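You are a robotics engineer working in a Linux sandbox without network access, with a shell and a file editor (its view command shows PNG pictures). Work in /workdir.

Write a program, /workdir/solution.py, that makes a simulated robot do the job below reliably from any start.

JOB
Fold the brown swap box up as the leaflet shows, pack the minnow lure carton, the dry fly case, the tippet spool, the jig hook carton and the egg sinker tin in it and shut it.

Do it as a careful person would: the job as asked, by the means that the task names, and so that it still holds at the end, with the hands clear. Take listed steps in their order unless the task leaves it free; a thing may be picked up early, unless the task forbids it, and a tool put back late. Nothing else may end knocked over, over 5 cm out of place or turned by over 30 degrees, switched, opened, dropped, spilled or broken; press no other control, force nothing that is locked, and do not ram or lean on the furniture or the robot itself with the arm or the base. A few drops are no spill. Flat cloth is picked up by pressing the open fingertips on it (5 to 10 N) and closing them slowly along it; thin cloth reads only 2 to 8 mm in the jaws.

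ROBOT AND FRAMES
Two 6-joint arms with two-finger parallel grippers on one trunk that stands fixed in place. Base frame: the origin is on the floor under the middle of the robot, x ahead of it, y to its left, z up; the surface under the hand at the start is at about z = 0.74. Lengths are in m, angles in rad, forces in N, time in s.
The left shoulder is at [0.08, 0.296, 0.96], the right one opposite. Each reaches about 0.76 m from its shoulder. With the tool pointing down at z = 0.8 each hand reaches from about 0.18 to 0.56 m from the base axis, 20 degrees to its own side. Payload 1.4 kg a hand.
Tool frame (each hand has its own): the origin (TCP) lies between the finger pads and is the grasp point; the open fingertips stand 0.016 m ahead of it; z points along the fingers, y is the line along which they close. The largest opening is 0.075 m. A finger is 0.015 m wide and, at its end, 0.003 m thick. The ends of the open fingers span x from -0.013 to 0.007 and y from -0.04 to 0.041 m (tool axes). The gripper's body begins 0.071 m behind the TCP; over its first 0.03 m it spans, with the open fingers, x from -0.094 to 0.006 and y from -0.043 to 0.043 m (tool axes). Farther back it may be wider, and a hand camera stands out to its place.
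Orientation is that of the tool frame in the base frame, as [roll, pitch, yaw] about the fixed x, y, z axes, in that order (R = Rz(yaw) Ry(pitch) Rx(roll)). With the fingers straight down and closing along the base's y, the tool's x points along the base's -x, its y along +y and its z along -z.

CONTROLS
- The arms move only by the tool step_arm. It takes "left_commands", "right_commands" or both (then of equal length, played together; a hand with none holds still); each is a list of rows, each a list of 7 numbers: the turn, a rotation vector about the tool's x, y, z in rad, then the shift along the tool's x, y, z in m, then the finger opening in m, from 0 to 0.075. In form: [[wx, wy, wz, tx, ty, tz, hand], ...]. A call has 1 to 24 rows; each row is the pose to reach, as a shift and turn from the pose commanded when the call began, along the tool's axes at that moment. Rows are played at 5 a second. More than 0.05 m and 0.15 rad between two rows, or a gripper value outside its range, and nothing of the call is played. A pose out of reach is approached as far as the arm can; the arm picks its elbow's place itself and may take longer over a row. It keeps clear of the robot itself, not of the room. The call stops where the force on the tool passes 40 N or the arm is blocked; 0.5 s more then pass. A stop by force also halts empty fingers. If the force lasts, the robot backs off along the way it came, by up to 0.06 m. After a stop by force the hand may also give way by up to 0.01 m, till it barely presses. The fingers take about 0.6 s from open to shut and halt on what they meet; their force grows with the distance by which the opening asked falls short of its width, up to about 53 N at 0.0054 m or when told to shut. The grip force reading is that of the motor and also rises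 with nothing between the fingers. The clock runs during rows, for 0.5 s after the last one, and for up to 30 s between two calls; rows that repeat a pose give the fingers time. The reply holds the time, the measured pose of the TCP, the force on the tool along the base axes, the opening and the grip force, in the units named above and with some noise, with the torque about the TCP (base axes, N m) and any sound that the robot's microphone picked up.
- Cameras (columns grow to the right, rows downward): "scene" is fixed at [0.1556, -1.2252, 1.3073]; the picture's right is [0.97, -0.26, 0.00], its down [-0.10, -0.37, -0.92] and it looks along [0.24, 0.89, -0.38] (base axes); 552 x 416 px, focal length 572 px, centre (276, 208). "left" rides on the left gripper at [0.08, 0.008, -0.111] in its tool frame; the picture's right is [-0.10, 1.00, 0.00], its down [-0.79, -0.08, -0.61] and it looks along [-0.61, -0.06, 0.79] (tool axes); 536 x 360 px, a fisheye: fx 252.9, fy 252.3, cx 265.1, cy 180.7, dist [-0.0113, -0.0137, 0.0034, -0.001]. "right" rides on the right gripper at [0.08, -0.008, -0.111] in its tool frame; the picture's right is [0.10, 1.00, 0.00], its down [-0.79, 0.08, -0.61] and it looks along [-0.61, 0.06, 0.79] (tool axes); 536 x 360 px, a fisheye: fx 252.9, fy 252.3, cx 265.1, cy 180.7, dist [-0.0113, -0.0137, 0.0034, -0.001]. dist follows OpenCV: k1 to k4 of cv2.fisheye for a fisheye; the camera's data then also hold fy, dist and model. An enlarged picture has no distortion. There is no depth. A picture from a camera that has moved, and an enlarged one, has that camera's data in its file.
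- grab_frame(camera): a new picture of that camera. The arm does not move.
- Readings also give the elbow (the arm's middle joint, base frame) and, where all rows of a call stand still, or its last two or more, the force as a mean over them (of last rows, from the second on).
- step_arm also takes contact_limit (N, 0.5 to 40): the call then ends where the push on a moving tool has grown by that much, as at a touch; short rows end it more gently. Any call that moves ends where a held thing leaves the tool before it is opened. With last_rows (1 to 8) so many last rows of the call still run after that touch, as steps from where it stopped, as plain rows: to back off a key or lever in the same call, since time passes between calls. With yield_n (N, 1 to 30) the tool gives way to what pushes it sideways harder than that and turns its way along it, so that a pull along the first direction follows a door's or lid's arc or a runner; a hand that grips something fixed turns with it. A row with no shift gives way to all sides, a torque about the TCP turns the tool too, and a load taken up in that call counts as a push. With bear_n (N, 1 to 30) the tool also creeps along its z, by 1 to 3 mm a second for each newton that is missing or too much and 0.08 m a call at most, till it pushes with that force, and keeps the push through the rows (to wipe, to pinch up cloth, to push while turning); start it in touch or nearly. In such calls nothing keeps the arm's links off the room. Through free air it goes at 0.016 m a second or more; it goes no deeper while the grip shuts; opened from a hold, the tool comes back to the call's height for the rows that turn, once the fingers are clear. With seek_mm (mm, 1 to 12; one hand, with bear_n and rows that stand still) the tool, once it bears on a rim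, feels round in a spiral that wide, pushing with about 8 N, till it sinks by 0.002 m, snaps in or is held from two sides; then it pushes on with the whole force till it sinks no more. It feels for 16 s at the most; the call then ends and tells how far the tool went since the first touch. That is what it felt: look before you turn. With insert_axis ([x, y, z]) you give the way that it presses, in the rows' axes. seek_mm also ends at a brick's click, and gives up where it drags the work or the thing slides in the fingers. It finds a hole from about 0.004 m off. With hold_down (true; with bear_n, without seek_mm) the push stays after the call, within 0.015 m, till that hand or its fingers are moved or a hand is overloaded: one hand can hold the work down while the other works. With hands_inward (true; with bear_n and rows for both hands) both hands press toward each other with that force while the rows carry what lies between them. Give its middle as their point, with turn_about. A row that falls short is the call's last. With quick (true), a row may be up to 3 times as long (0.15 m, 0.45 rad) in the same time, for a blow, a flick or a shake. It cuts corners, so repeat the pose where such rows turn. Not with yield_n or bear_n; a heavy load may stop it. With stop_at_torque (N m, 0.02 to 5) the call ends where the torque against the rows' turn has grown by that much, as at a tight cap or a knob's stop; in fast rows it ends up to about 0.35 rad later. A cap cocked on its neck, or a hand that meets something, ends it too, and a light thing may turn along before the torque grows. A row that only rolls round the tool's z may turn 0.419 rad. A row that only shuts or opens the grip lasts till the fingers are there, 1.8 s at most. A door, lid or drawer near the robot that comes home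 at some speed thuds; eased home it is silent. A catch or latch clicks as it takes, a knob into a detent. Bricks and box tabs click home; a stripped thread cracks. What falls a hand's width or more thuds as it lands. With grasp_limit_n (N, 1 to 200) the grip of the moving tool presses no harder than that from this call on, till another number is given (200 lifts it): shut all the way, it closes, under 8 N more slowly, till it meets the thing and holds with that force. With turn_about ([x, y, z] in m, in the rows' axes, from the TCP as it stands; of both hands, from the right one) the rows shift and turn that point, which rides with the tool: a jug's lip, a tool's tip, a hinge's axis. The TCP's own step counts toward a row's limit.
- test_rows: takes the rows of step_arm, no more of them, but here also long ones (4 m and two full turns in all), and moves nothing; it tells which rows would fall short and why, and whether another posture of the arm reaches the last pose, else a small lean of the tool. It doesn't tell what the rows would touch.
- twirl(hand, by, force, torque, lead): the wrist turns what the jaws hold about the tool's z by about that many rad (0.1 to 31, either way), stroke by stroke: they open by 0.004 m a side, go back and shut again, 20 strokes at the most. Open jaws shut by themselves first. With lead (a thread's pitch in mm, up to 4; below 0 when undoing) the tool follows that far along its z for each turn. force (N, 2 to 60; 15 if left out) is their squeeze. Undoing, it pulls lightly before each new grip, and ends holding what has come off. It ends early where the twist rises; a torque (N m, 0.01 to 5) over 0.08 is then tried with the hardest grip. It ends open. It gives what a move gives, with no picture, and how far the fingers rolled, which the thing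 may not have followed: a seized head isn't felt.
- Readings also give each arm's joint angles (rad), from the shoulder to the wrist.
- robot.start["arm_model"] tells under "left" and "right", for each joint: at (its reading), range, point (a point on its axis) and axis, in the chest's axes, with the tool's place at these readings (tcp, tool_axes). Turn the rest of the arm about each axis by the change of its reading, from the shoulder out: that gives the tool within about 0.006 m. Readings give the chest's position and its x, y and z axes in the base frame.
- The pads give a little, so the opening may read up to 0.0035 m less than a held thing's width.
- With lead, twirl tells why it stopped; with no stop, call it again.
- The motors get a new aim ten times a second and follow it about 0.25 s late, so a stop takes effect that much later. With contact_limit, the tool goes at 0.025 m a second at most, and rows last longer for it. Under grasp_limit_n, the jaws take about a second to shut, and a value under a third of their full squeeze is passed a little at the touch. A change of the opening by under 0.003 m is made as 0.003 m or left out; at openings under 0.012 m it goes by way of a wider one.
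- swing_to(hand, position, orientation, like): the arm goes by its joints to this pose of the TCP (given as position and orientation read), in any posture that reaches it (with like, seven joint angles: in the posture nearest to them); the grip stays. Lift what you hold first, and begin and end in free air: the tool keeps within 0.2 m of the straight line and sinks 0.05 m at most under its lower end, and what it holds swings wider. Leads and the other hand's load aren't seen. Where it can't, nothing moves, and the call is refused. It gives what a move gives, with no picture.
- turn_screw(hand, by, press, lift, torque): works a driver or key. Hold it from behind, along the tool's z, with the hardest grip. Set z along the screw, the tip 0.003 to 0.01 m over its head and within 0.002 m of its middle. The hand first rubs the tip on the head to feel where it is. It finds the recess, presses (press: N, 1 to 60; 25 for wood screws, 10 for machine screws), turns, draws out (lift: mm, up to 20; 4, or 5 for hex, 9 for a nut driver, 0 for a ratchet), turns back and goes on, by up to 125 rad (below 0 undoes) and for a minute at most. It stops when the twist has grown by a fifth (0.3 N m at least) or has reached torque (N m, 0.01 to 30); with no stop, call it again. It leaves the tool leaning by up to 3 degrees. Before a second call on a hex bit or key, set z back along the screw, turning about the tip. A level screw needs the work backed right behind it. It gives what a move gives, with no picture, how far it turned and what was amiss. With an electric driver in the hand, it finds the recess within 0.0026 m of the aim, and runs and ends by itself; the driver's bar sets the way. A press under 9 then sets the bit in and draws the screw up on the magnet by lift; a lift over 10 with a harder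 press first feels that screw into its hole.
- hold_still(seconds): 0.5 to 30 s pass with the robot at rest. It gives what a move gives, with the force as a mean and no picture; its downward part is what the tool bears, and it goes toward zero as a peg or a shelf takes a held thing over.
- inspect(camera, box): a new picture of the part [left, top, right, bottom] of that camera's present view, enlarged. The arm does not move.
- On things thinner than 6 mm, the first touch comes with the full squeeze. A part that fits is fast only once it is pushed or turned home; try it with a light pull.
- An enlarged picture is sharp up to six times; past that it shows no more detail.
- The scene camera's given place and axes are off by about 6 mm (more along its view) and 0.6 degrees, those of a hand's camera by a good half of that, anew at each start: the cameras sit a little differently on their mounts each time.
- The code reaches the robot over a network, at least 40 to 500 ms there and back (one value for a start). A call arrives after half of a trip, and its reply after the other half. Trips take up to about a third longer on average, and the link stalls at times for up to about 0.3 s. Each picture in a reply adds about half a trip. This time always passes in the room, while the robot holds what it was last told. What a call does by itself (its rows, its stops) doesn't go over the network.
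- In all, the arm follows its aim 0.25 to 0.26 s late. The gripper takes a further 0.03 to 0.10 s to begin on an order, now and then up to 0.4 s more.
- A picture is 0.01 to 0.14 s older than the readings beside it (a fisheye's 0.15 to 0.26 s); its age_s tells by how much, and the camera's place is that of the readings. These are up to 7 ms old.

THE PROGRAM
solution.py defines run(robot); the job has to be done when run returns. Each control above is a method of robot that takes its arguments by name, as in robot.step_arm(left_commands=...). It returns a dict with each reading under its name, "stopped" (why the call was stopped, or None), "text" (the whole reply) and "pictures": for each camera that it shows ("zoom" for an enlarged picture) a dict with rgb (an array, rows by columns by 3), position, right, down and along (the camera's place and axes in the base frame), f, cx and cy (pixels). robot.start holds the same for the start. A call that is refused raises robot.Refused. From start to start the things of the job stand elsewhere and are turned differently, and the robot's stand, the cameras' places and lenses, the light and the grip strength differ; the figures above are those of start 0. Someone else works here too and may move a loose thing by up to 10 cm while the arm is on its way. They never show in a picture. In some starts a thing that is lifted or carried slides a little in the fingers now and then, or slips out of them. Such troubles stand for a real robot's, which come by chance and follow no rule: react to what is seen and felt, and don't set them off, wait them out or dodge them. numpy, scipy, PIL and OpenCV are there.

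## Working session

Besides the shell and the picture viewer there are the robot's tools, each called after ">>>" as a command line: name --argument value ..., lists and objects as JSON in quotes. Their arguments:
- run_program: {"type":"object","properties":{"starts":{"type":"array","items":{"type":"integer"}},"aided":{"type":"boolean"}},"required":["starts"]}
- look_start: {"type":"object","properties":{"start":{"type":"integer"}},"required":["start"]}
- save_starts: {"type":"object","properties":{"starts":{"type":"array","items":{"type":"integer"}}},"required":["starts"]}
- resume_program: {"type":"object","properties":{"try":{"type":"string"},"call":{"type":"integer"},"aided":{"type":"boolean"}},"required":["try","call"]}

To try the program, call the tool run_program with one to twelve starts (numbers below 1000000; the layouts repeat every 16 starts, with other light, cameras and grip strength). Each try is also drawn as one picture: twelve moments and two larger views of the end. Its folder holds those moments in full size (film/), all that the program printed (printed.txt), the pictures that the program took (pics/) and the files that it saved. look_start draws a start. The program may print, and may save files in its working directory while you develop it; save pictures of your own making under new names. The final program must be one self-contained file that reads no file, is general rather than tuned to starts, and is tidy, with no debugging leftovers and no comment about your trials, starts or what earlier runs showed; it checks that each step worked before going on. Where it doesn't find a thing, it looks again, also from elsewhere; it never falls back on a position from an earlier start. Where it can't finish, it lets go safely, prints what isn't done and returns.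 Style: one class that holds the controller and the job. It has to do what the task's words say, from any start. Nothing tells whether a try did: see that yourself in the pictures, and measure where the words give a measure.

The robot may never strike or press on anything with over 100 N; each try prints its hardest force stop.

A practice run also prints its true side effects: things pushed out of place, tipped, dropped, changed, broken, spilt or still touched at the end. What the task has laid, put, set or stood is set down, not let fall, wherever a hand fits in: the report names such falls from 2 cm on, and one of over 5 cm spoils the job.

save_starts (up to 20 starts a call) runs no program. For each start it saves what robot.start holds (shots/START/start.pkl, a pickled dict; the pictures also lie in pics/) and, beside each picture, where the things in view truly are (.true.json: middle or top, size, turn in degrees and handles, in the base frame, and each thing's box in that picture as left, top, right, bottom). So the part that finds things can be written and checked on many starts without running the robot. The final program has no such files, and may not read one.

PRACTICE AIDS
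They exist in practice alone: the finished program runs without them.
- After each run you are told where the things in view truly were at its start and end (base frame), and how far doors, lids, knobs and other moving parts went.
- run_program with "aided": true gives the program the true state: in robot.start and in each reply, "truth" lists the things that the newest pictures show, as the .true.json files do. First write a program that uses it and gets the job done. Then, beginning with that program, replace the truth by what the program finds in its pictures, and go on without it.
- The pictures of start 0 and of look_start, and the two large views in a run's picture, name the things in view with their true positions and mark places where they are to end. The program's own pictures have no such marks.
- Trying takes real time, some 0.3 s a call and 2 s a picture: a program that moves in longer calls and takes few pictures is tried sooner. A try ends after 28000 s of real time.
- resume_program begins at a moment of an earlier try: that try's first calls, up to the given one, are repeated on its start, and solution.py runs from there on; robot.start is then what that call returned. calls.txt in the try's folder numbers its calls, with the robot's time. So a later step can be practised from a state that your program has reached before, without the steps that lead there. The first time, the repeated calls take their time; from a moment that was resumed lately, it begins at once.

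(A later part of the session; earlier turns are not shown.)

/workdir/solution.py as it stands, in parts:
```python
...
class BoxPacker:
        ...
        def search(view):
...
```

View /workdir/v/end_085.jpg

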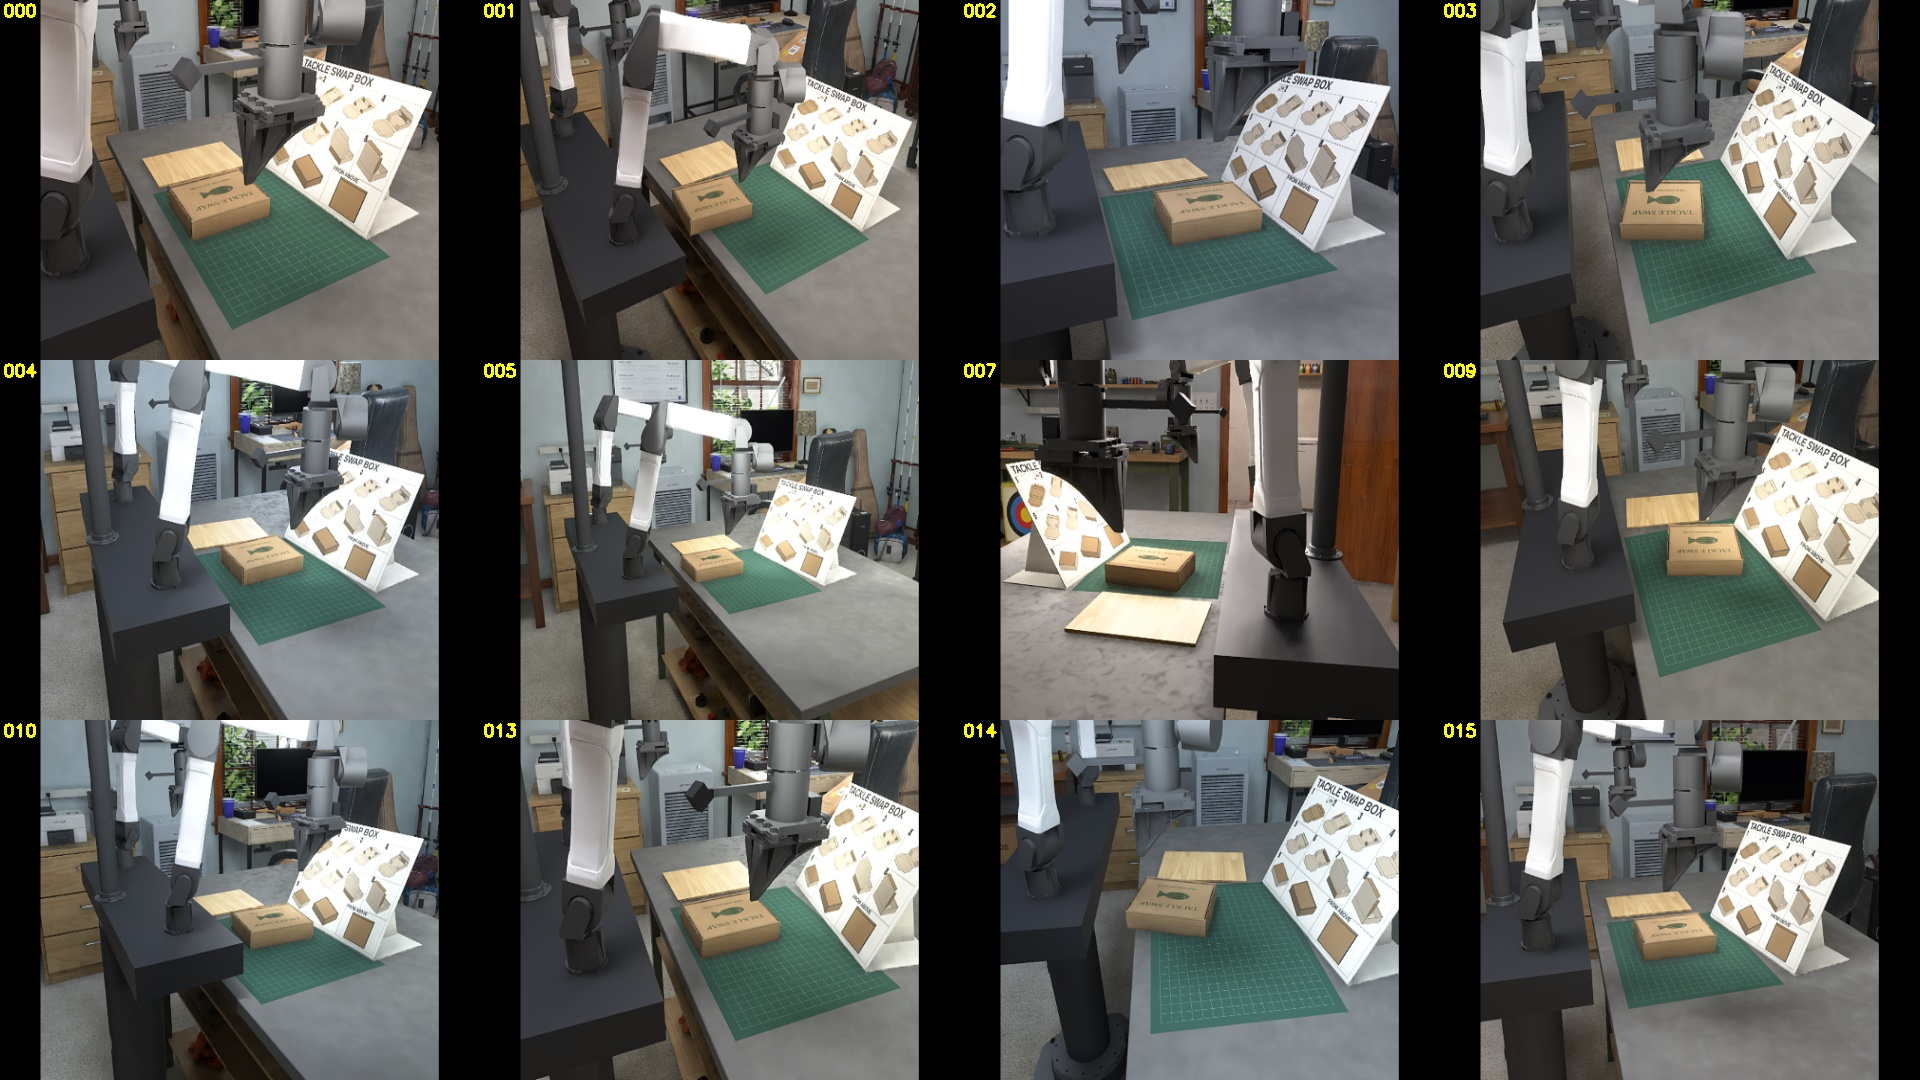

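View /workdir/runs/085_start640001/film.png

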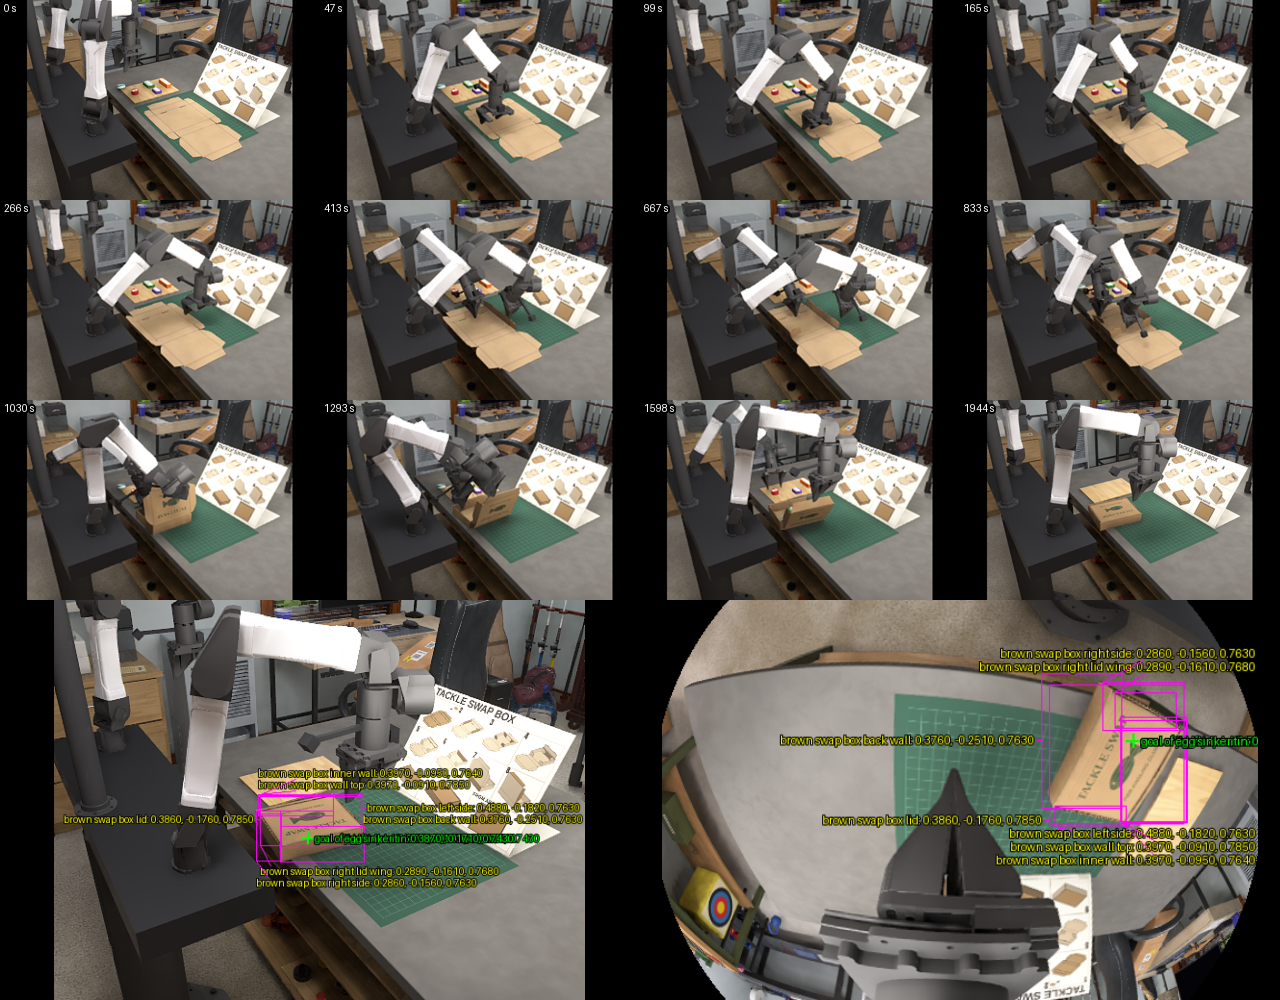

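```bash
cd /workdir && python3 - <<'E'
import glob,cv2,numpy as np,re
rows=[]
for s,c in (('640001',839),('640009',720),('640015',762)):
    d='runs/085_start'+s
    P=sorted(glob.glob(d+'/pics/*.png'),key=lambda p:int(re.search(r'/(\d+)_\w+\.png',p).group(1)))
    n=[int(re.search(r'/(\d+)_\w+\.png',p).group(1)) for p in P]
    i=np.searchsorted(n,c)
    sel=P[i-4:i+4]
    print(s,[p.split('/')[-1] for p in P[i-10:i+12]])
    L=open(d+'/calls.txt').read().splitlines()
    print('\n'.join(L[c-6:c+5]))
    A=[]
    for p in sel:
        im=cv2.resize(cv2.imread(p),(440,295)); cv2.putText(im,s[-3:]+' '+p.split('/')[-1],(3,16),0,.55,(0,255,255),2); A.append(im)
    rows+= [np.hstack(A[:4]),np.hstack(A[4:])]
cv2.imwrite('v/late_085.jpg',np.vstack(rows))
E
sed -n 2260,2402p solution.py
```

```text
640001 ['807_left.png', '810_left.png', '813_left.png', '816_left.png', '821_left.png', '825_left.png', '828_left.png', '831_left.png', '834_left.png', '838_left.png', '851_zoom.png', '862_left.png', '871_left.png', '874_left.png', '877_left.png', '882_left.png', '887_left.png', '892_left.png', '909_left.png', '913_left.png', '917_left.png', '932_zoom.png']
834 1700.5 s step_arm
835 1701.5 s step_arm
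836 1702.6 s step_arm
837 1705.5 s step_arm
838 1707.6 s step_arm
839 1708.7 s swing_to
840 1709.7 s swing_to
841 1711.2 s step_arm
842 1712.5 s step_arm
843 1713.6 s step_arm
844 1714.0 s grab_frame
640009 ['663_left.png', '666_left.png', '669_left.png', '673_left.png', '680_zoom.png', '691_left.png', '694_left.png', '699_left.png', '707_zoom.png', '718_left.png', '721_left.png', '724_left.png', '727_left.png', '736_zoom.png', '747_left.png', '750_left.png', '753_left.png', '757_left.png', '761_left.png', '764_left.png', '767_left.png', '771_left.png']
715 1386.8 s grab_frame
716 1387.8 s step_arm
717 1388.7 s step_arm
718 1389.6 s step_arm
719 1391.3 s step_arm
720 1392.1 s swing_to
721 1393.0 s step_arm
722 1395.7 s step_arm
723 1401.2 s step_arm
724 1402.3 s step_arm
725 1402.4 s inspect
640015 ['739_zoom.png', '741_left.png', '742_zoom.png', '744_left.png', '748_zoom.png', '750_left.png', '752_zoom.png', '754_left.png', '757_zoom.png', '759_left.png', '776_zoom.png', '778_left.png', '780_right.png', '784_zoom.png', '786_left.png', '788_right.png', '790_zoom.png', '792_left.png', '793_zoom.png', '795_left.png', '796_zoom.png', '798_left.png']
757 1428.0 s step_arm
758 1428.1 s grab_frame
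759 1433.0 s step_arm
760 1434.2 s step_arm
761 1439.3 s step_arm
762 1440.1 s swing_to
763 1440.9 s swing_to
764 1442.5 s step_arm
765 1444.3 s step_arm
766 1444.4 s inspect
767 1445.2 s step_arm
        self.reach("left", behind, step=0.008, within=0.002)
        self.move("left", *stroke, step=0.005)
        self.goods[name][0] -= 0.045
        return True

    def take(self, name, above, touch, plumb, tries):
        """Look once more from just above a thing, come down around it and shut gently. Tells whether it is held.
        The fingers' front edges would squeeze a round thing out, so they go as far as its place seen from straight
        above, and farther after it got away."""
        thing, place = self.shapes[name], self.goods[name]
        self.reach("left", above, step=0.012, within=0.003)
        score, _, seen = self.spot(self.shoot("left"), thing, place)
        sure = score > 0.5 and np.linalg.norm((seen - place)[:2]) < 0.012
        if tries < WARY and not sure:
            return False
        shift, ahead = sure * (seen - place) * (1, 1, 0), touch.R[:, 2] * (1, 1, 0)
        if thing.round and np.linalg.norm((plumb - place)[:2]) < 0.02:
            shift += np.clip((plumb - place - shift) @ ahead / (ahead @ ahead), 0.01 * (tries % 3), 0.022) * ahead
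        self.reach("left", pose(above.p + shift), within=0.0015)
        self.move("left", pose(touch.p + shift), step=0.006)
        self.reach("left", pose(vec(*self.aimed("left")[0][:2], self.tool("left")[0][2] + 0.002)), within=0.0015)
        if min(self.finger("left", side)[2] for side in (1, -1)) > TABLE + 0.019:
            return False
        shut = pose(self.aimed("left")[0] - (touch.gap - thing.width) / 2 * abs(touch.R[2, 1]) * UP, gap=0)
        return self.move("left", *[shut] * 10, grasp_limit_n=GOODS[name].squeeze) and self.arms["left"].gap > 0.015

    def transfer(self, name, tries):
        """Take a thing, carry it low, and set it down in the box; it counts as laid if it stayed between the fingers.
        In the first tries, do so only if the thing is plain to see and the fingers have ample room.
        If the box has gone out of sight or reach, carry the thing back."""
        def look_again(hand):
            if not self.locate(name):
                raise RuntimeError("the %s is not in sight" % name)

        arm = self.arms["left"]
        if name not in self.goods:
            look_again("left")
        if self.draw_near(name, tries):
            return
        if self.shapes[name].round and self.oversee("left", vec(*self.goods[name][:2], TABLE), 0.11):
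            look_again("left")
        plumb = self.goods[name]
        _, above, touch, lifted, _, over = self.approach("left", lambda: self.pick_paths(name), look_again)
        thing, foot = self.shapes[name], self.foot(self.goods[name])
        crowded = not self.over_box(foot) and self.clearance(name, foot + jaws(thing.width + 0.02) @ touch.R.T) < 0.002
        self.laid.pop(name, None)
        if thing.height > HEADROOM or tries < WARY and crowded:
            self.push_aside(name, touch.R)
            return
        held = self.take(name, above, touch, plumb, tries)
        if held and self.move("left", lifted, over, step=0.015) and arm.gap > 0.015:
            try:
                self.look()
                slot = self.free_slot(name)
                over, above, down = self.first_fit("left", self.slot_paths(slot))
            except RuntimeError:
                self.move("left", lifted, step=0.015)
                raise
            aimed = self.reach("left", over, above, step=0.012, within=0.0015)
            if aimed and self.move("left", down, down, step=0.005) and arm.gap > 0.015:
                self.laid[name] = slot
        self.goods[name][:2] = self.tool("left")[0][:2]
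        self.set_down()

    def set_down(self):
        """Lower what the left hand holds, unless it is down, let it go and rise."""
        arm, (x, y, z) = self.arms["left"], self.aimed("left")[0]
        if arm.grip == 0 and arm.gap > 0.015 and z > TABLE + 0.01:
            self.move("left", pose(vec(x, y, TABLE + 0.008)), step=0.006)
        self.move("left", *[pose(gap=min(OPEN, arm.gap + 0.01))] * 3)
        self.move("left", pose(vec(x, y, TABLE + 0.08)), step=0.01, grasp_limit_n=200)

    def pack(self):
        """Lay the goods in the box one by one, till all are seen there."""
        def slots():
            return self.slot_paths(*(thing.slot for thing in GOODS.values()))

        def slots_and_flap():
            return (a + b for a in slots() for b in self.flap_paths())

        self.stand_tray(dict(left=slots_and_flap, right=self.lid_paths), dict(left=slots))
        self.locate(*GOODS)
        tries = dict.fromkeys(GOODS, 0)
        while max(tries.values()) < 7:
            waiting = [name for name in GOODS if not self.packed(name) or name not in self.laid and tries[name] < 4]
            if waiting:
                name = min(waiting, key=tries.get)
                self.transfer(name, tries[name])
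                tries[name] += 1
                self.locate(name)
            elif self.locate(*GOODS) and all(map(self.packed, GOODS)):
                return
        raise RuntimeError("the %s does not go in" % name)

    # ------------------------------------------------------------------ the job

    def let_go(self):
        """Set down what is held and take both hands out of the way, as far as that can be done."""
        troubles = RuntimeError, self.robot.Refused
        if self.arms["left"].grip == 0 and self.arms["left"].gap > 0.02:
            with contextlib.suppress(*troubles):
                self.set_down()
        for hands in (HANDS, ["right"], ["left"]):
            with contextlib.suppress(*troubles):
                self.withdraw(*hands)

    def persist(self, step):
        """Do a step; after a failure, let go, look at the box and go on with what is left of it.
        Gives the last trouble if the step stays undone."""
        for attempt in range(3):
            try:
                if attempt and self.calibrated:
                    self.survey("right")
                    self.withdraw("right")
                return step()
            except (RuntimeError, ValueError, cv2.error, self.robot.Refused) as error:
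                trouble = error
                self.let_go()
        return trouble

    def work(self):
        """Do the steps in the leaflet's order, and say what is left undone."""
        steps = [(self.find, "find the blank"),
                 (self.fold_sides, "fold up the sides"),
                 (self.fold_ears, "fold in the ears"),
                 (self.fold_front, "fold and lock the front wall"),
                 (self.fold_back, "raise the back wall and the lid"),
                 (self.fold_wings, "fold the lid's wings and flap"),
                 (self.pack, "pack the goods"),
                 (self.shut, "shut the box")]
        for i, (step, _) in enumerate(steps):
            trouble = self.persist(step)
            if trouble:
                print("Stopped because %s. Not done: %s." % (trouble, "; ".join(words for _, words in steps[i:])))
                return
        self.let_go()
        print("The box is folded, packed and shut.")


def run(robot):
    BoxPacker(robot).work()
```

View /workdir/v/late_085.jpg

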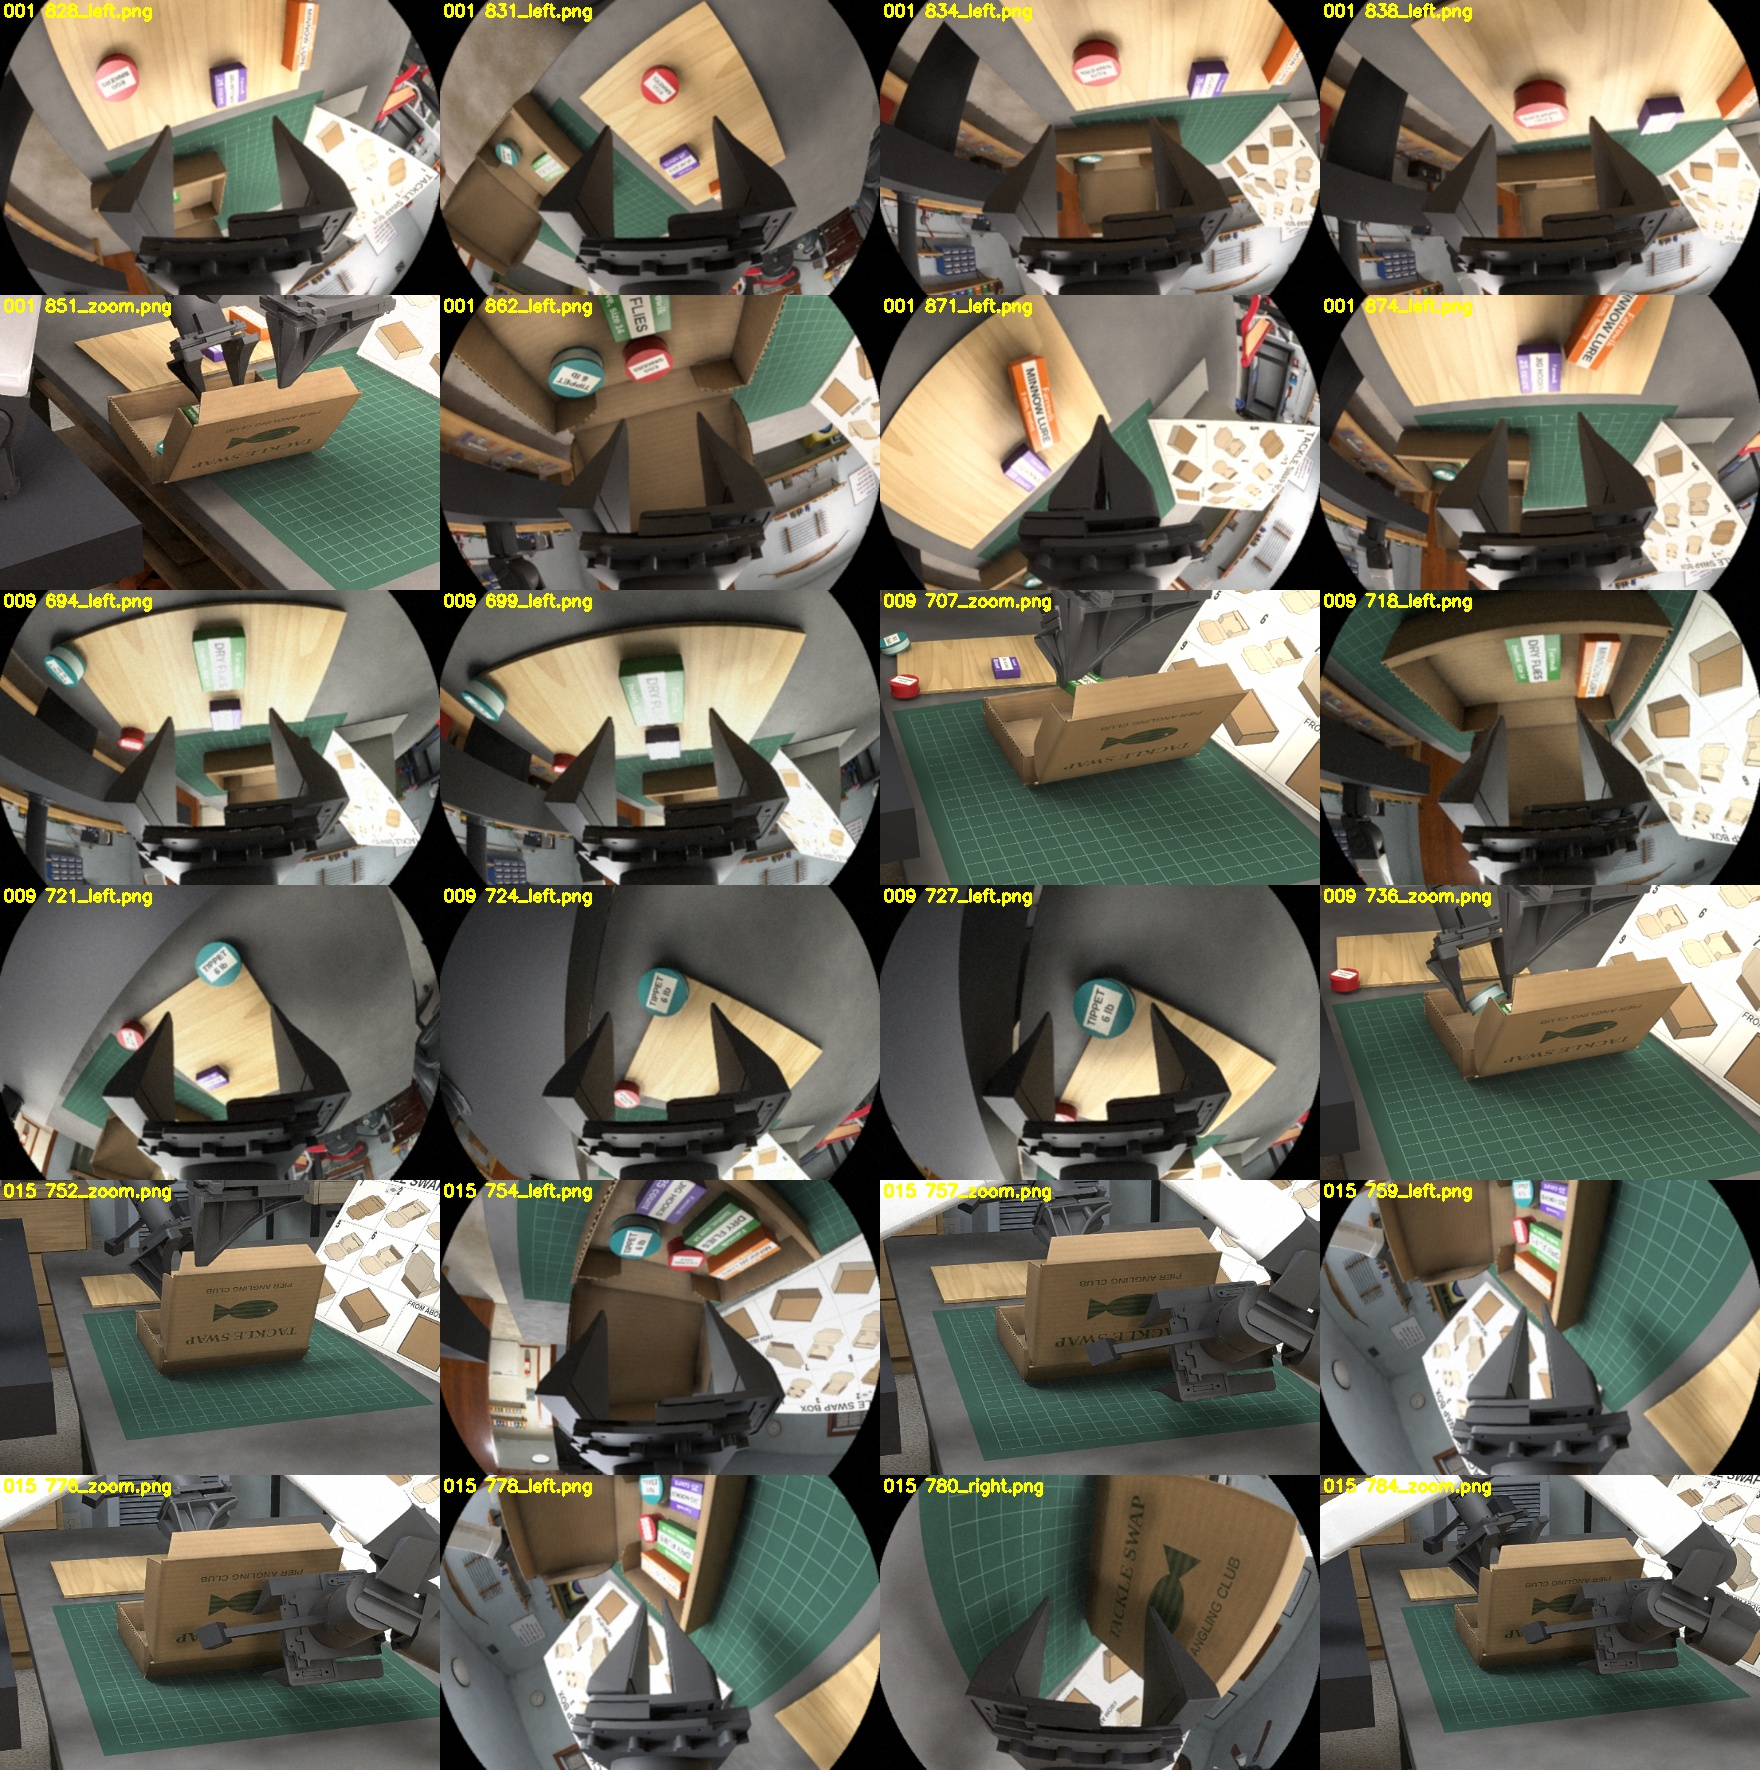

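>>> run_program --starts '[640006,640008,640011,640012,640017,640022,640023,640024,640026,640027,640028,640030]'

```text
start 640006: the program ran to its end; ended at 1568 s after 813 calls; force stops 0; side effects: none; picture: runs/086_start640006/film.png
truly, at the start (base frame, m): brown swap box middle [0.45, -0.14, 0.741], turned -180.0 degrees; minnow lure carton middle [0.559, 0.173, 0.76], turned -91.0 degrees; brown swap box inside top [0.45, -0.142, 0.743], turned -180.0 degrees; dry fly case middle [0.474, 0.213, 0.757], turned -91.0 degrees; tippet spool middle [0.317, 0.251, 0.757], turned -160.0 degrees; jig hook carton middle [0.473, 0.121, 0.757], turned -91.0 degrees; egg sinker tin middle [0.552, 0.266, 0.758], turned 179.0 degrees; brown swap box right front ear middle [0.327, -0.035, 0.741], turned to -0.0 degrees (shut 90.0, open 0.0); brown swap box right side middle [0.327, -0.14, 0.741], turned to 0.0 degrees (shut 90.0, open 0.0); brown swap box front wall middle [0.45, -0.037, 0.741], turned to -0.0 degrees (shut 90.0, open 0.0); brown swap box wall top middle [0.45, -0.012, 0.741], turned to -0.0 degrees (shut 90.0, open 0.0); brown swap box inner wall middle [0.45, 0.012, 0.741], turned to 0.0 degrees (shut 90.0, open 0.0); brown swap box right back ear middle [0.327, -0.243, 0.741], turned to 0.0 degrees (shut 90.0, open 0.0); brown swap box back wall middle [0.45, -0.244, 0.741], turned to -0.0 degrees (shut 90.0, open 0.0); brown swap box left front ear middle [0.573, -0.035, 0.741], turned to -0.0 degrees (shut 90.0, open 0.0); brown swap box left side middle [0.573, -0.14, 0.741], turned to 0.0 degrees (shut 90.0, open 0.0)
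truly, at the end (base frame, m): brown swap box middle [0.412, -0.125, 0.741], turned 172.0 degrees; brown swap box inside top [0.411, -0.126, 0.743], turned 172.0 degrees; brown swap box right back ear middle [0.325, -0.192, 0.763], turned to 89.3 degrees (shut 90.0, open 0.0); brown swap box back wall middle [0.401, -0.207, 0.763], turned to 87.0 degrees (shut 90.0, open 0.0); swap goods board middle [0.454, 0.174, 0.744], turned -91.0 degrees; brown swap box lid middle [0.411, -0.132, 0.784], turned to 93.0 degrees (shut 90.0, open 0.0); brown swap box right lid wing middle [0.314, -0.116, 0.768], turned to 87.4 degrees (shut 90.0, open 0.0); brown swap box right side middle [0.311, -0.111, 0.763], turned to 89.5 degrees (shut 90.0, open 0.0); brown swap box left side middle [0.513, -0.138, 0.763], turned to 89.1 degrees (shut 90.0, open 0.0)
truly, parts that move: brown swap box right front ear turns from 90 (shut) to 0 (open) degrees: -0 at the start, -12.5 to 156.9 on the way, 89.5 at the end; brown swap box right side turns from 90 (shut) to 0 (open) degrees: 0 at the start, 0 to 140.3 on the way, 89.5 at the end; brown swap box front wall turns from 90 (shut) to 0 (open) degrees: -0 at the start, -0.6 to 91.2 on the way, 89.4 at the end; brown swap box wall top turns from 90 (shut) to 0 (open) degrees: -0 at the start, -0 to 96.4 on the way, 80.2 at the end; brown swap box inner wall turns from 90 (shut) to 0 (open) degrees: 0 at the start, 0 to 106.2 on the way, 98.7 at the end; brown swap box right back ear turns from 90 (shut) to 0 (open) degrees: 0 at the start, -12.5 to 150.5 on the way, 89.3 at the end; brown swap box back wall turns from 90 (shut) to 0 (open) degrees: -0 at the start, -0 to 90.6 on the way, 87 at the end; brown swap box left front ear turns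 from 90 (shut) to 0 (open) degrees: -0 at the start, -28 to 158.1 on the way, 89.5 at the end
The box is folded, packed and shut.

start 640008: the program ran to its end; ended at 1301 s after 723 calls; force stops 0; side effects: none; picture: runs/086_start640008/film.png
truly, at the start (base frame, m): brown swap box middle [0.5, -0.24, 0.741], turned -180.0 degrees; minnow lure carton middle [0.606, 0.083, 0.76], turned -87.0 degrees; brown swap box inside top [0.5, -0.242, 0.743], turned -180.0 degrees; dry fly case middle [0.519, 0.118, 0.757], turned -87.0 degrees; tippet spool middle [0.438, 0.162, 0.757], turned 106.0 degrees; jig hook carton middle [0.524, 0.027, 0.757], turned -87.0 degrees; egg sinker tin middle [0.459, -0.011, 0.758], turned 98.0 degrees; brown swap box right front ear middle [0.377, -0.135, 0.741], turned to -0.0 degrees (shut 90.0, open 0.0); brown swap box right side middle [0.377, -0.24, 0.741], turned to 0.0 degrees (shut 90.0, open 0.0); brown swap box right back ear middle [0.377, -0.343, 0.741], turned to 0.0 degrees (shut 90.0, open 0.0); brown swap box front wall middle [0.5, -0.137, 0.741], turned to -0.0 degrees (shut 90.0, open 0.0); brown swap box wall top middle [0.5, -0.112, 0.741], turned to -0.0 degrees (shut 90.0, open 0.0); brown swap box inner wall middle [0.5, -0.088, 0.741], turned to 0.0 degrees (shut 90.0, open 0.0); brown swap box back wall middle [0.5, -0.344, 0.741], turned to -0.0 degrees (shut 90.0, open 0.0); brown swap box right lid wing middle [0.387, -0.444, 0.741], turned to 0.0 degrees (shut 90.0, open 0.0); swap goods board middle [0.501, 0.077, 0.744], turned -87.0 degrees
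truly, at the end (base frame, m): brown swap box middle [0.39, -0.167, 0.741], turned 171.0 degrees; brown swap box inside top [0.39, -0.169, 0.743], turned 171.0 degrees; brown swap box back wall middle [0.377, -0.249, 0.763], turned to 87.0 degrees (shut 90.0, open 0.0); brown swap box right back ear middle [0.302, -0.232, 0.763], turned to 89.4 degrees (shut 90.0, open 0.0); brown swap box lid middle [0.389, -0.174, 0.785], turned to 92.9 degrees (shut 90.0, open 0.0); brown swap box right lid wing middle [0.293, -0.155, 0.768], turned to 87.8 degrees (shut 90.0, open 0.0); brown swap box right side middle [0.29, -0.151, 0.763], turned to 90.5 degrees (shut 90.0, open 0.0); brown swap box left side middle [0.491, -0.183, 0.763], turned to 89.1 degrees (shut 90.0, open 0.0); brown swap box wall top middle [0.403, -0.089, 0.785], turned to 80.9 degrees (shut 90.0, open 0.0); brown swap box lid flap middle [0.402, -0.098, 0.768], turned to 86.6 degrees (shut 90.0, open 0.0); brown swap box inner wall middle [0.403, -0.093, 0.764], turned to 98.0 degrees (shut 90.0, open 0.0); brown swap box front wall middle [0.404, -0.086, 0.763], turned to 89.4 degrees (shut 90.0, open 0.0)
truly, parts that move: brown swap box right front ear turns from 90 (shut) to 0 (open) degrees: -0 at the start, -13.5 to 157.1 on the way, 89.6 at the end; brown swap box right side turns from 90 (shut) to 0 (open) degrees: 0 at the start, 0 to 140.8 on the way, 90.5 at the end; brown swap box right back ear turns from 90 (shut) to 0 (open) degrees: 0 at the start, -13.5 to 150.1 on the way, 89.4 at the end; brown swap box front wall turns from 90 (shut) to 0 (open) degrees: -0 at the start, -1.1 to 91.1 on the way, 89.4 at the end; brown swap box wall top turns from 90 (shut) to 0 (open) degrees: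 -0 at the start, -0 to 97.8 on the way, 80.9 at the end; brown swap box inner wall turns from 90 (shut) to 0 (open) degrees: 0 at the start, 0 to 106.5 on the way, 98 at the end; brown swap box back wall turns from 90 (shut) to 0 (open) degrees: -0 at the start, -0 to 90.6 on the way, 87 at the end; brown swap box right lid wing turns from 90 (shut) to 0 (open) degrees: 0 at the start, -1 to 147.1 on the way, 87.8 at the end
The box is folded, packed and shut.

start 640011: the program ran to its end; ended at 1308 s after 715 calls; force stops 0; side effects: none; picture: runs/086_start640011/film.png
truly, at the start (base frame, m): brown swap box middle [0.4, -0.19, 0.741], turned -180.0 degrees; minnow lure carton middle [0.505, 0.13, 0.76], turned -90.0 degrees; brown swap box inside top [0.4, -0.192, 0.743], turned -180.0 degrees; dry fly case middle [0.42, 0.17, 0.757], turned -90.0 degrees; tippet spool middle [0.506, 0.03, 0.756], turned -71.0 degrees; jig hook carton middle [0.42, 0.078, 0.757], turned -90.0 degrees; egg sinker tin middle [0.351, 0.072, 0.758], turned -84.0 degrees; brown swap box right front ear middle [0.277, -0.085, 0.741], turned to -0.0 degrees (shut 90.0, open 0.0); brown swap box right side middle [0.277, -0.19, 0.741], turned to 0.0 degrees (shut 90.0, open 0.0); brown swap box front wall middle [0.4, -0.087, 0.741], turned to -0.0 degrees (shut 90.0, open 0.0); brown swap box wall top middle [0.4, -0.062, 0.741], turned to -0.0 degrees (shut 90.0, open 0.0); brown swap box inner wall middle [0.4, -0.038, 0.741], turned to 0.0 degrees (shut 90.0, open 0.0); swap goods board middle [0.4, 0.13, 0.744], turned -90.0 degrees; brown swap box right back ear middle [0.277, -0.293, 0.741], turned to 0.0 degrees (shut 90.0, open 0.0);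 brown swap box back wall middle [0.4, -0.294, 0.741], turned to -0.0 degrees (shut 90.0, open 0.0); brown swap box left front ear middle [0.523, -0.085, 0.741], turned to -0.0 degrees (shut 90.0, open 0.0)
truly, at the end (base frame, m): brown swap box middle [0.396, -0.178, 0.741], turned 171.0 degrees; brown swap box inside top [0.395, -0.179, 0.743], turned 171.0 degrees; brown swap box back wall middle [0.382, -0.259, 0.763], turned to 87.0 degrees (shut 90.0, open 0.0); brown swap box right back ear middle [0.307, -0.242, 0.763], turned to 89.3 degrees (shut 90.0, open 0.0); brown swap box lid middle [0.395, -0.185, 0.785], turned to 92.9 degrees (shut 90.0, open 0.0); brown swap box right lid wing middle [0.299, -0.166, 0.768], turned to 87.5 degrees (shut 90.0, open 0.0); brown swap box right side middle [0.296, -0.161, 0.763], turned to 89.8 degrees (shut 90.0, open 0.0); swap goods board middle [0.4, 0.13, 0.744], turned -90.0 degrees; brown swap box left side middle [0.496, -0.194, 0.763], turned to 89.1 degrees (shut 90.0, open 0.0); brown swap box wall top middle [0.408, -0.1, 0.785], turned to 81.1 degrees (shut 90.0, open 0.0); brown swap box lid flap middle [0.407, -0.108, 0.767], turned to 86.5 degrees (shut 90.0, open 0.0); brown swap box inner wall middle [0.408, -0.104, 0.764], turned to 97.8 degrees (shut 90.0, open 0.0); brown swap box right front ear middle [0.335, -0.088, 0.763], turned to 89.5 degrees (shut 90.0, open 0.0); brown swap box front wall middle [0.409, -0.097, 0.763], turned to 89.4 degrees (shut 90.0, open 0.0)
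truly, parts that move: brown swap box right front ear turns from 90 (shut) to 0 (open) degrees: -0 at the start, -11.4 to 154.4 on the way, 89.5 at the end; brown swap box right side turns from 90 (shut) to 0 (open) degrees: 0 at the start, 0 to 139.8 on the way, 89.8 at the end; brown swap box front wall turns from 90 (shut) to 0 (open) degrees: -0 at the start, -0.8 to 91 on the way, 89.4 at the end; brown swap box wall top turns from 90 (shut) to 0 (open) degrees: -0 at the start, -0 to 97.3 on the way, 81.1 at the end; brown swap box inner wall turns from 90 (shut) to 0 (open) degrees: 0 at the start, 0 to 106.1 on the way, 97.8 at the end; brown swap box right back ear turns from 90 (shut) to 0 (open) degrees: 0 at the start, -11.3 to 155.4 on the way, 89.3 at the end; brown swap box back wall turns from 90 (shut) to 0 (open) degrees: -0 at the start, -0 to 90.7 on the way, 87 at the end; brown swap box left front ear turns from 90 (shut) to 0 (open) degrees: -0 at the start, -23.2 to 159.8 on the way, 89.5 at the end
The box is folded, packed and shut.

start 640012: the program ran to its end; ended at 1717 s after 911 calls; force stops 0; side effects: none; picture: runs/086_start640012/film.png
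truly, at the start (base frame, m): brown swap box middle [0.5, -0.24, 0.741], turned -180.0 degrees; minnow lure carton middle [0.605, 0.08, 0.76], turned -90.0 degrees; brown swap box inside top [0.5, -0.242, 0.743], turned -180.0 degrees; dry fly case middle [0.52, 0.12, 0.757], turned -90.0 degrees; tippet spool middle [0.418, 0.174, 0.757], turned -19.0 degrees; jig hook carton middle [0.52, 0.028, 0.757], turned -90.0 degrees; egg sinker tin middle [0.435, 0.091, 0.758], turned -160.0 degrees; brown swap box right side middle [0.377, -0.24, 0.741], turned to 0.0 degrees (shut 90.0, open 0.0); brown swap box right front ear middle [0.377, -0.135, 0.741], turned to -0.0 degrees (shut 90.0, open 0.0); brown swap box right back ear middle [0.377, -0.343, 0.741], turned to 0.0 degrees (shut 90.0, open 0.0); brown swap box front wall middle [0.5, -0.137, 0.741], turned to -0.0 degrees (shut 90.0, open 0.0); brown swap box wall top middle [0.5, -0.112, 0.741], turned to -0.0 degrees (shut 90.0, open 0.0); brown swap box inner wall middle [0.5, -0.088, 0.741], turned to 0.0 degrees (shut 90.0, open 0.0); brown swap box back wall middle [0.5, -0.344, 0.741], turned to -0.0 degrees (shut 90.0, open 0.0); brown swap box right lid wing middle [0.387, -0.444, 0.741], turned to 0.0 degrees (shut 90.0, open 0.0); brown swap box left front ear middle [0.623, -0.135, 0.741], turned to -0.0 degrees (shut 90.0, open 0.0)
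truly, at the end (base frame, m): brown swap box middle [0.375, -0.174, 0.741], turned 170.0 degrees; brown swap box inside top [0.374, -0.176, 0.743], turned 170.0 degrees; brown swap box back wall middle [0.361, -0.255, 0.763], turned to 87.0 degrees (shut 90.0, open 0.0); brown swap box right back ear middle [0.286, -0.238, 0.763], turned to 89.3 degrees (shut 90.0, open 0.0); brown swap box lid middle [0.374, -0.181, 0.785], turned to 92.9 degrees (shut 90.0, open 0.0); brown swap box right lid wing middle [0.278, -0.162, 0.768], turned to 87.5 degrees (shut 90.0, open 0.0); brown swap box right side middle [0.275, -0.157, 0.763], turned to 89.9 degrees (shut 90.0, open 0.0); brown swap box left side middle [0.475, -0.191, 0.763], turned to 89.1 degrees (shut 90.0, open 0.0); brown swap box wall top middle [0.388, -0.096, 0.785], turned to 81.7 degrees (shut 90.0, open 0.0); brown swap box lid flap middle [0.386, -0.105, 0.768], turned to 86.6 degrees (shut 90.0, open 0.0); brown swap box inner wall middle [0.387, -0.1, 0.764], turned to 97.2 degrees (shut 90.0, open 0.0); brown swap box right front ear middle [0.314, -0.084, 0.763], turned to 89.5 degrees (shut 90.0, open 0.0); brown swap box front wall middle [0.388, -0.093, 0.763], turned to 89.4 degrees (shut 90.0, open 0.0)
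truly, parts that move: brown swap box right side turns from 90 (shut) to 0 (open) degrees: 0 at the start, 0 to 141.3 on the way, 89.9 at the end; brown swap box right front ear turns from 90 (shut) to 0 (open) degrees: -0 at the start, -14.4 to 154.6 on the way, 89.5 at the end; brown swap box right back ear turns from 90 (shut) to 0 (open) degrees: 0 at the start, -14.4 to 152.2 on the way, 89.3 at the end; brown swap box front wall turns from 90 (shut) to 0 (open) degrees: -0 at the start, -0.6 to 90.9 on the way, 89.4 at the end; brown swap box wall top turns from 90 (shut) to 0 (open) degrees: -0 at the start, -0 to 97.4 on the way, 81.7 at the end; brown swap box inner wall turns from 90 (shut) to 0 (open) degrees: 0 at the start, 0 to 104 on the way, 97.2 at the end; brown swap box back wall turns from 90 (shut) to 0 (open) degrees: -0 at the start, -0 to 90.6 on the way, 87 at the end; brown swap box right lid wing turns from 90 (shut) to 0 (open) degrees: 0 at the start, -0.3 to 146.9 on the way, 87.5 at the end
The box is folded, packed and shut.

start 640017: the program ran to its end; ended at 1539 s after 834 calls; force stops 0; side effects: none; picture: runs/086_start640017/film.png
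truly, at the start (base frame, m): brown swap box middle [0.5, -0.24, 0.741], turned -180.0 degrees; minnow lure carton middle [0.605, 0.08, 0.76], turned -90.0 degrees; brown swap box inside top [0.5, -0.242, 0.743], turned -180.0 degrees; dry fly case middle [0.52, 0.12, 0.757], turned -90.0 degrees; tippet spool middle [0.373, 0.18, 0.756], turned 121.0 degrees; jig hook carton middle [0.52, 0.028, 0.757], turned -90.0 degrees; egg sinker tin middle [0.409, 0.077, 0.758], turned -174.0 degrees; brown swap box right front ear middle [0.377, -0.135, 0.741], turned to -0.0 degrees (shut 90.0, open 0.0); brown swap box right side middle [0.377, -0.24, 0.741], turned to 0.0 degrees (shut 90.0, open 0.0); brown swap box front wall middle [0.5, -0.137, 0.741], turned to -0.0 degrees (shut 90.0, open 0.0); brown swap box wall top middle [0.5, -0.112, 0.741], turned to -0.0 degrees (shut 90.0, open 0.0); brown swap box inner wall middle [0.5, -0.088, 0.741], turned to 0.0 degrees (shut 90.0, open 0.0); brown swap box right back ear middle [0.377, -0.343, 0.741], turned to 0.0 degrees (shut 90.0, open 0.0); brown swap box back wall middle [0.5, -0.344, 0.741], turned to -0.0 degrees (shut 90.0, open 0.0); brown swap box left front ear middle [0.623, -0.135, 0.741], turned to -0.0 degrees (shut 90.0, open 0.0); brown swap box left side middle [0.623, -0.24, 0.741], turned to 0.0 degrees (shut 90.0, open 0.0)
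truly, at the end (base frame, m): brown swap box middle [0.413, -0.194, 0.741], turned 164.0 degrees; brown swap box inside top [0.412, -0.196, 0.743], turned 164.0 degrees; brown swap box back wall middle [0.39, -0.274, 0.763], turned to 87.0 degrees (shut 90.0, open 0.0); brown swap box lid middle [0.411, -0.201, 0.785], turned to 92.8 degrees (shut 90.0, open 0.0); brown swap box right lid wing middle [0.318, -0.172, 0.768], turned to 87.9 degrees (shut 90.0, open 0.0); brown swap box right side middle [0.316, -0.166, 0.763], turned to 91.4 degrees (shut 90.0, open 0.0); brown swap box left side middle [0.511, -0.222, 0.763], turned to 89.7 degrees (shut 90.0, open 0.0); brown swap box wall top middle [0.434, -0.118, 0.785], turned to 79.6 degrees (shut 90.0, open 0.0); brown swap box lid flap middle [0.432, -0.126, 0.768], turned to 86.6 degrees (shut 90.0, open 0.0); brown swap box inner wall middle [0.433, -0.122, 0.765], turned to 99.3 degrees (shut 90.0, open 0.0); brown swap box right front ear middle [0.363, -0.098, 0.762], turned to 89.6 degrees (shut 90.0, open 0.0); brown swap box front wall middle [0.435, -0.115, 0.763], turned to 89.4 degrees (shut 90.0, open 0.0)
truly, parts that move: brown swap box right front ear turns from 90 (shut) to 0 (open) degrees: -0 at the start, -18.1 to 154.5 on the way, 89.6 at the end; brown swap box right side turns from 90 (shut) to 0 (open) degrees: 0 at the start, 0 to 142.3 on the way, 91.4 at the end; brown swap box front wall turns from 90 (shut) to 0 (open) degrees: -0 at the start, -1.4 to 91.1 on the way, 89.4 at the end; brown swap box wall top turns from 90 (shut) to 0 (open) degrees: -0 at the start, -0.1 to 98.1 on the way, 79.6 at the end; brown swap box inner wall turns from 90 (shut) to 0 (open) degrees: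 0 at the start, 0 to 110.2 on the way, 99.3 at the end; brown swap box right back ear turns from 90 (shut) to 0 (open) degrees: 0 at the start, -18 to 154.1 on the way, 89.4 at the end; brown swap box back wall turns from 90 (shut) to 0 (open) degrees: -0 at the start, -0 to 90.7 on the way, 87 at the end; brown swap box left front ear turns from 90 (shut) to 0 (open) degrees: -0 at the start, -44.1 to 157.4 on the way, 89.6 at the end
The box is folded, packed and shut.

start 640022: the program ran to its end; ended at 1316 s after 773 calls; force stops 1, the hardest at 40 N; side effects: none; picture: runs/086_start640022/film.png
truly, at the start (base frame, m): brown swap box middle [0.45, -0.14, 0.741], turned -180.0 degrees; minnow lure carton middle [0.559, 0.173, 0.76], turned -91.0 degrees; brown swap box inside top [0.45, -0.142, 0.743], turned -180.0 degrees; dry fly case middle [0.474, 0.213, 0.757], turned -91.0 degrees; tippet spool middle [0.317, 0.251, 0.757], turned -160.0 degrees; jig hook carton middle [0.473, 0.121, 0.757], turned -91.0 degrees; egg sinker tin middle [0.552, 0.266, 0.758], turned 179.0 degrees; brown swap box right front ear middle [0.327, -0.035, 0.741], turned to -0.0 degrees (shut 90.0, open 0.0); brown swap box right side middle [0.327, -0.14, 0.741], turned to 0.0 degrees (shut 90.0, open 0.0); brown swap box front wall middle [0.45, -0.037, 0.741], turned to -0.0 degrees (shut 90.0, open 0.0); brown swap box wall top middle [0.45, -0.012, 0.741], turned to -0.0 degrees (shut 90.0, open 0.0); brown swap box right back ear middle [0.327, -0.243, 0.741], turned to 0.0 degrees (shut 90.0, open 0.0); brown swap box inner wall middle [0.45, 0.012, 0.741], turned to 0.0 degrees (shut 90.0, open 0.0); brown swap box back wall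 middle [0.45, -0.244, 0.741], turned to -0.0 degrees (shut 90.0, open 0.0); brown swap box right lid wing middle [0.337, -0.344, 0.741], turned to 0.0 degrees (shut 90.0, open 0.0); swap goods board middle [0.454, 0.174, 0.744], turned -91.0 degrees
truly, at the end (base frame, m): brown swap box middle [0.41, -0.081, 0.741], turned -178.0 degrees; brown swap box inside top [0.411, -0.083, 0.743], turned -178.0 degrees; brown swap box right back ear middle [0.336, -0.162, 0.763], turned to 89.3 degrees (shut 90.0, open 0.0); brown swap box back wall middle [0.413, -0.164, 0.763], turned to 87.0 degrees (shut 90.0, open 0.0); swap goods board middle [0.454, 0.174, 0.744], turned -91.0 degrees; brown swap box right lid wing middle [0.313, -0.088, 0.768], turned to 87.5 degrees (shut 90.0, open 0.0); brown swap box lid middle [0.411, -0.088, 0.785], turned to 92.9 degrees (shut 90.0, open 0.0); brown swap box right side middle [0.309, -0.084, 0.763], turned to 90.0 degrees (shut 90.0, open 0.0)
truly, parts that move: brown swap box right front ear turns from 90 (shut) to 0 (open) degrees: -0 at the start, -9.2 to 158.3 on the way, 89.5 at the end; brown swap box right side turns from 90 (shut) to 0 (open) degrees: 0 at the start, 0 to 138.8 on the way, 90 at the end; brown swap box front wall turns from 90 (shut) to 0 (open) degrees: -0 at the start, -0.7 to 90.9 on the way, 89.3 at the end; brown swap box wall top turns from 90 (shut) to 0 (open) degrees: -0 at the start, -0 to 97.3 on the way, 83.7 at the end; brown swap box right back ear turns from 90 (shut) to 0 (open) degrees: 0 at the start, -9.2 to 152.8 on the way, 89.3 at the end; brown swap box inner wall turns from 90 (shut) to 0 (open) degrees: 0 at the start, 0 to 107 on the way, 95.3 at the end; brown swap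 box back wall turns from 90 (shut) to 0 (open) degrees: -0 at the start, -0 to 90.6 on the way, 87 at the end; brown swap box right lid wing turns from 90 (shut) to 0 (open) degrees: 0 at the start, -0.5 to 146.6 on the way, 87.5 at the end
The box is folded, packed and shut.

start 640023: the program ran to its end; ended at 1523 s after 774 calls; force stops 0; side effects: none; picture: runs/086_start640023/film.png
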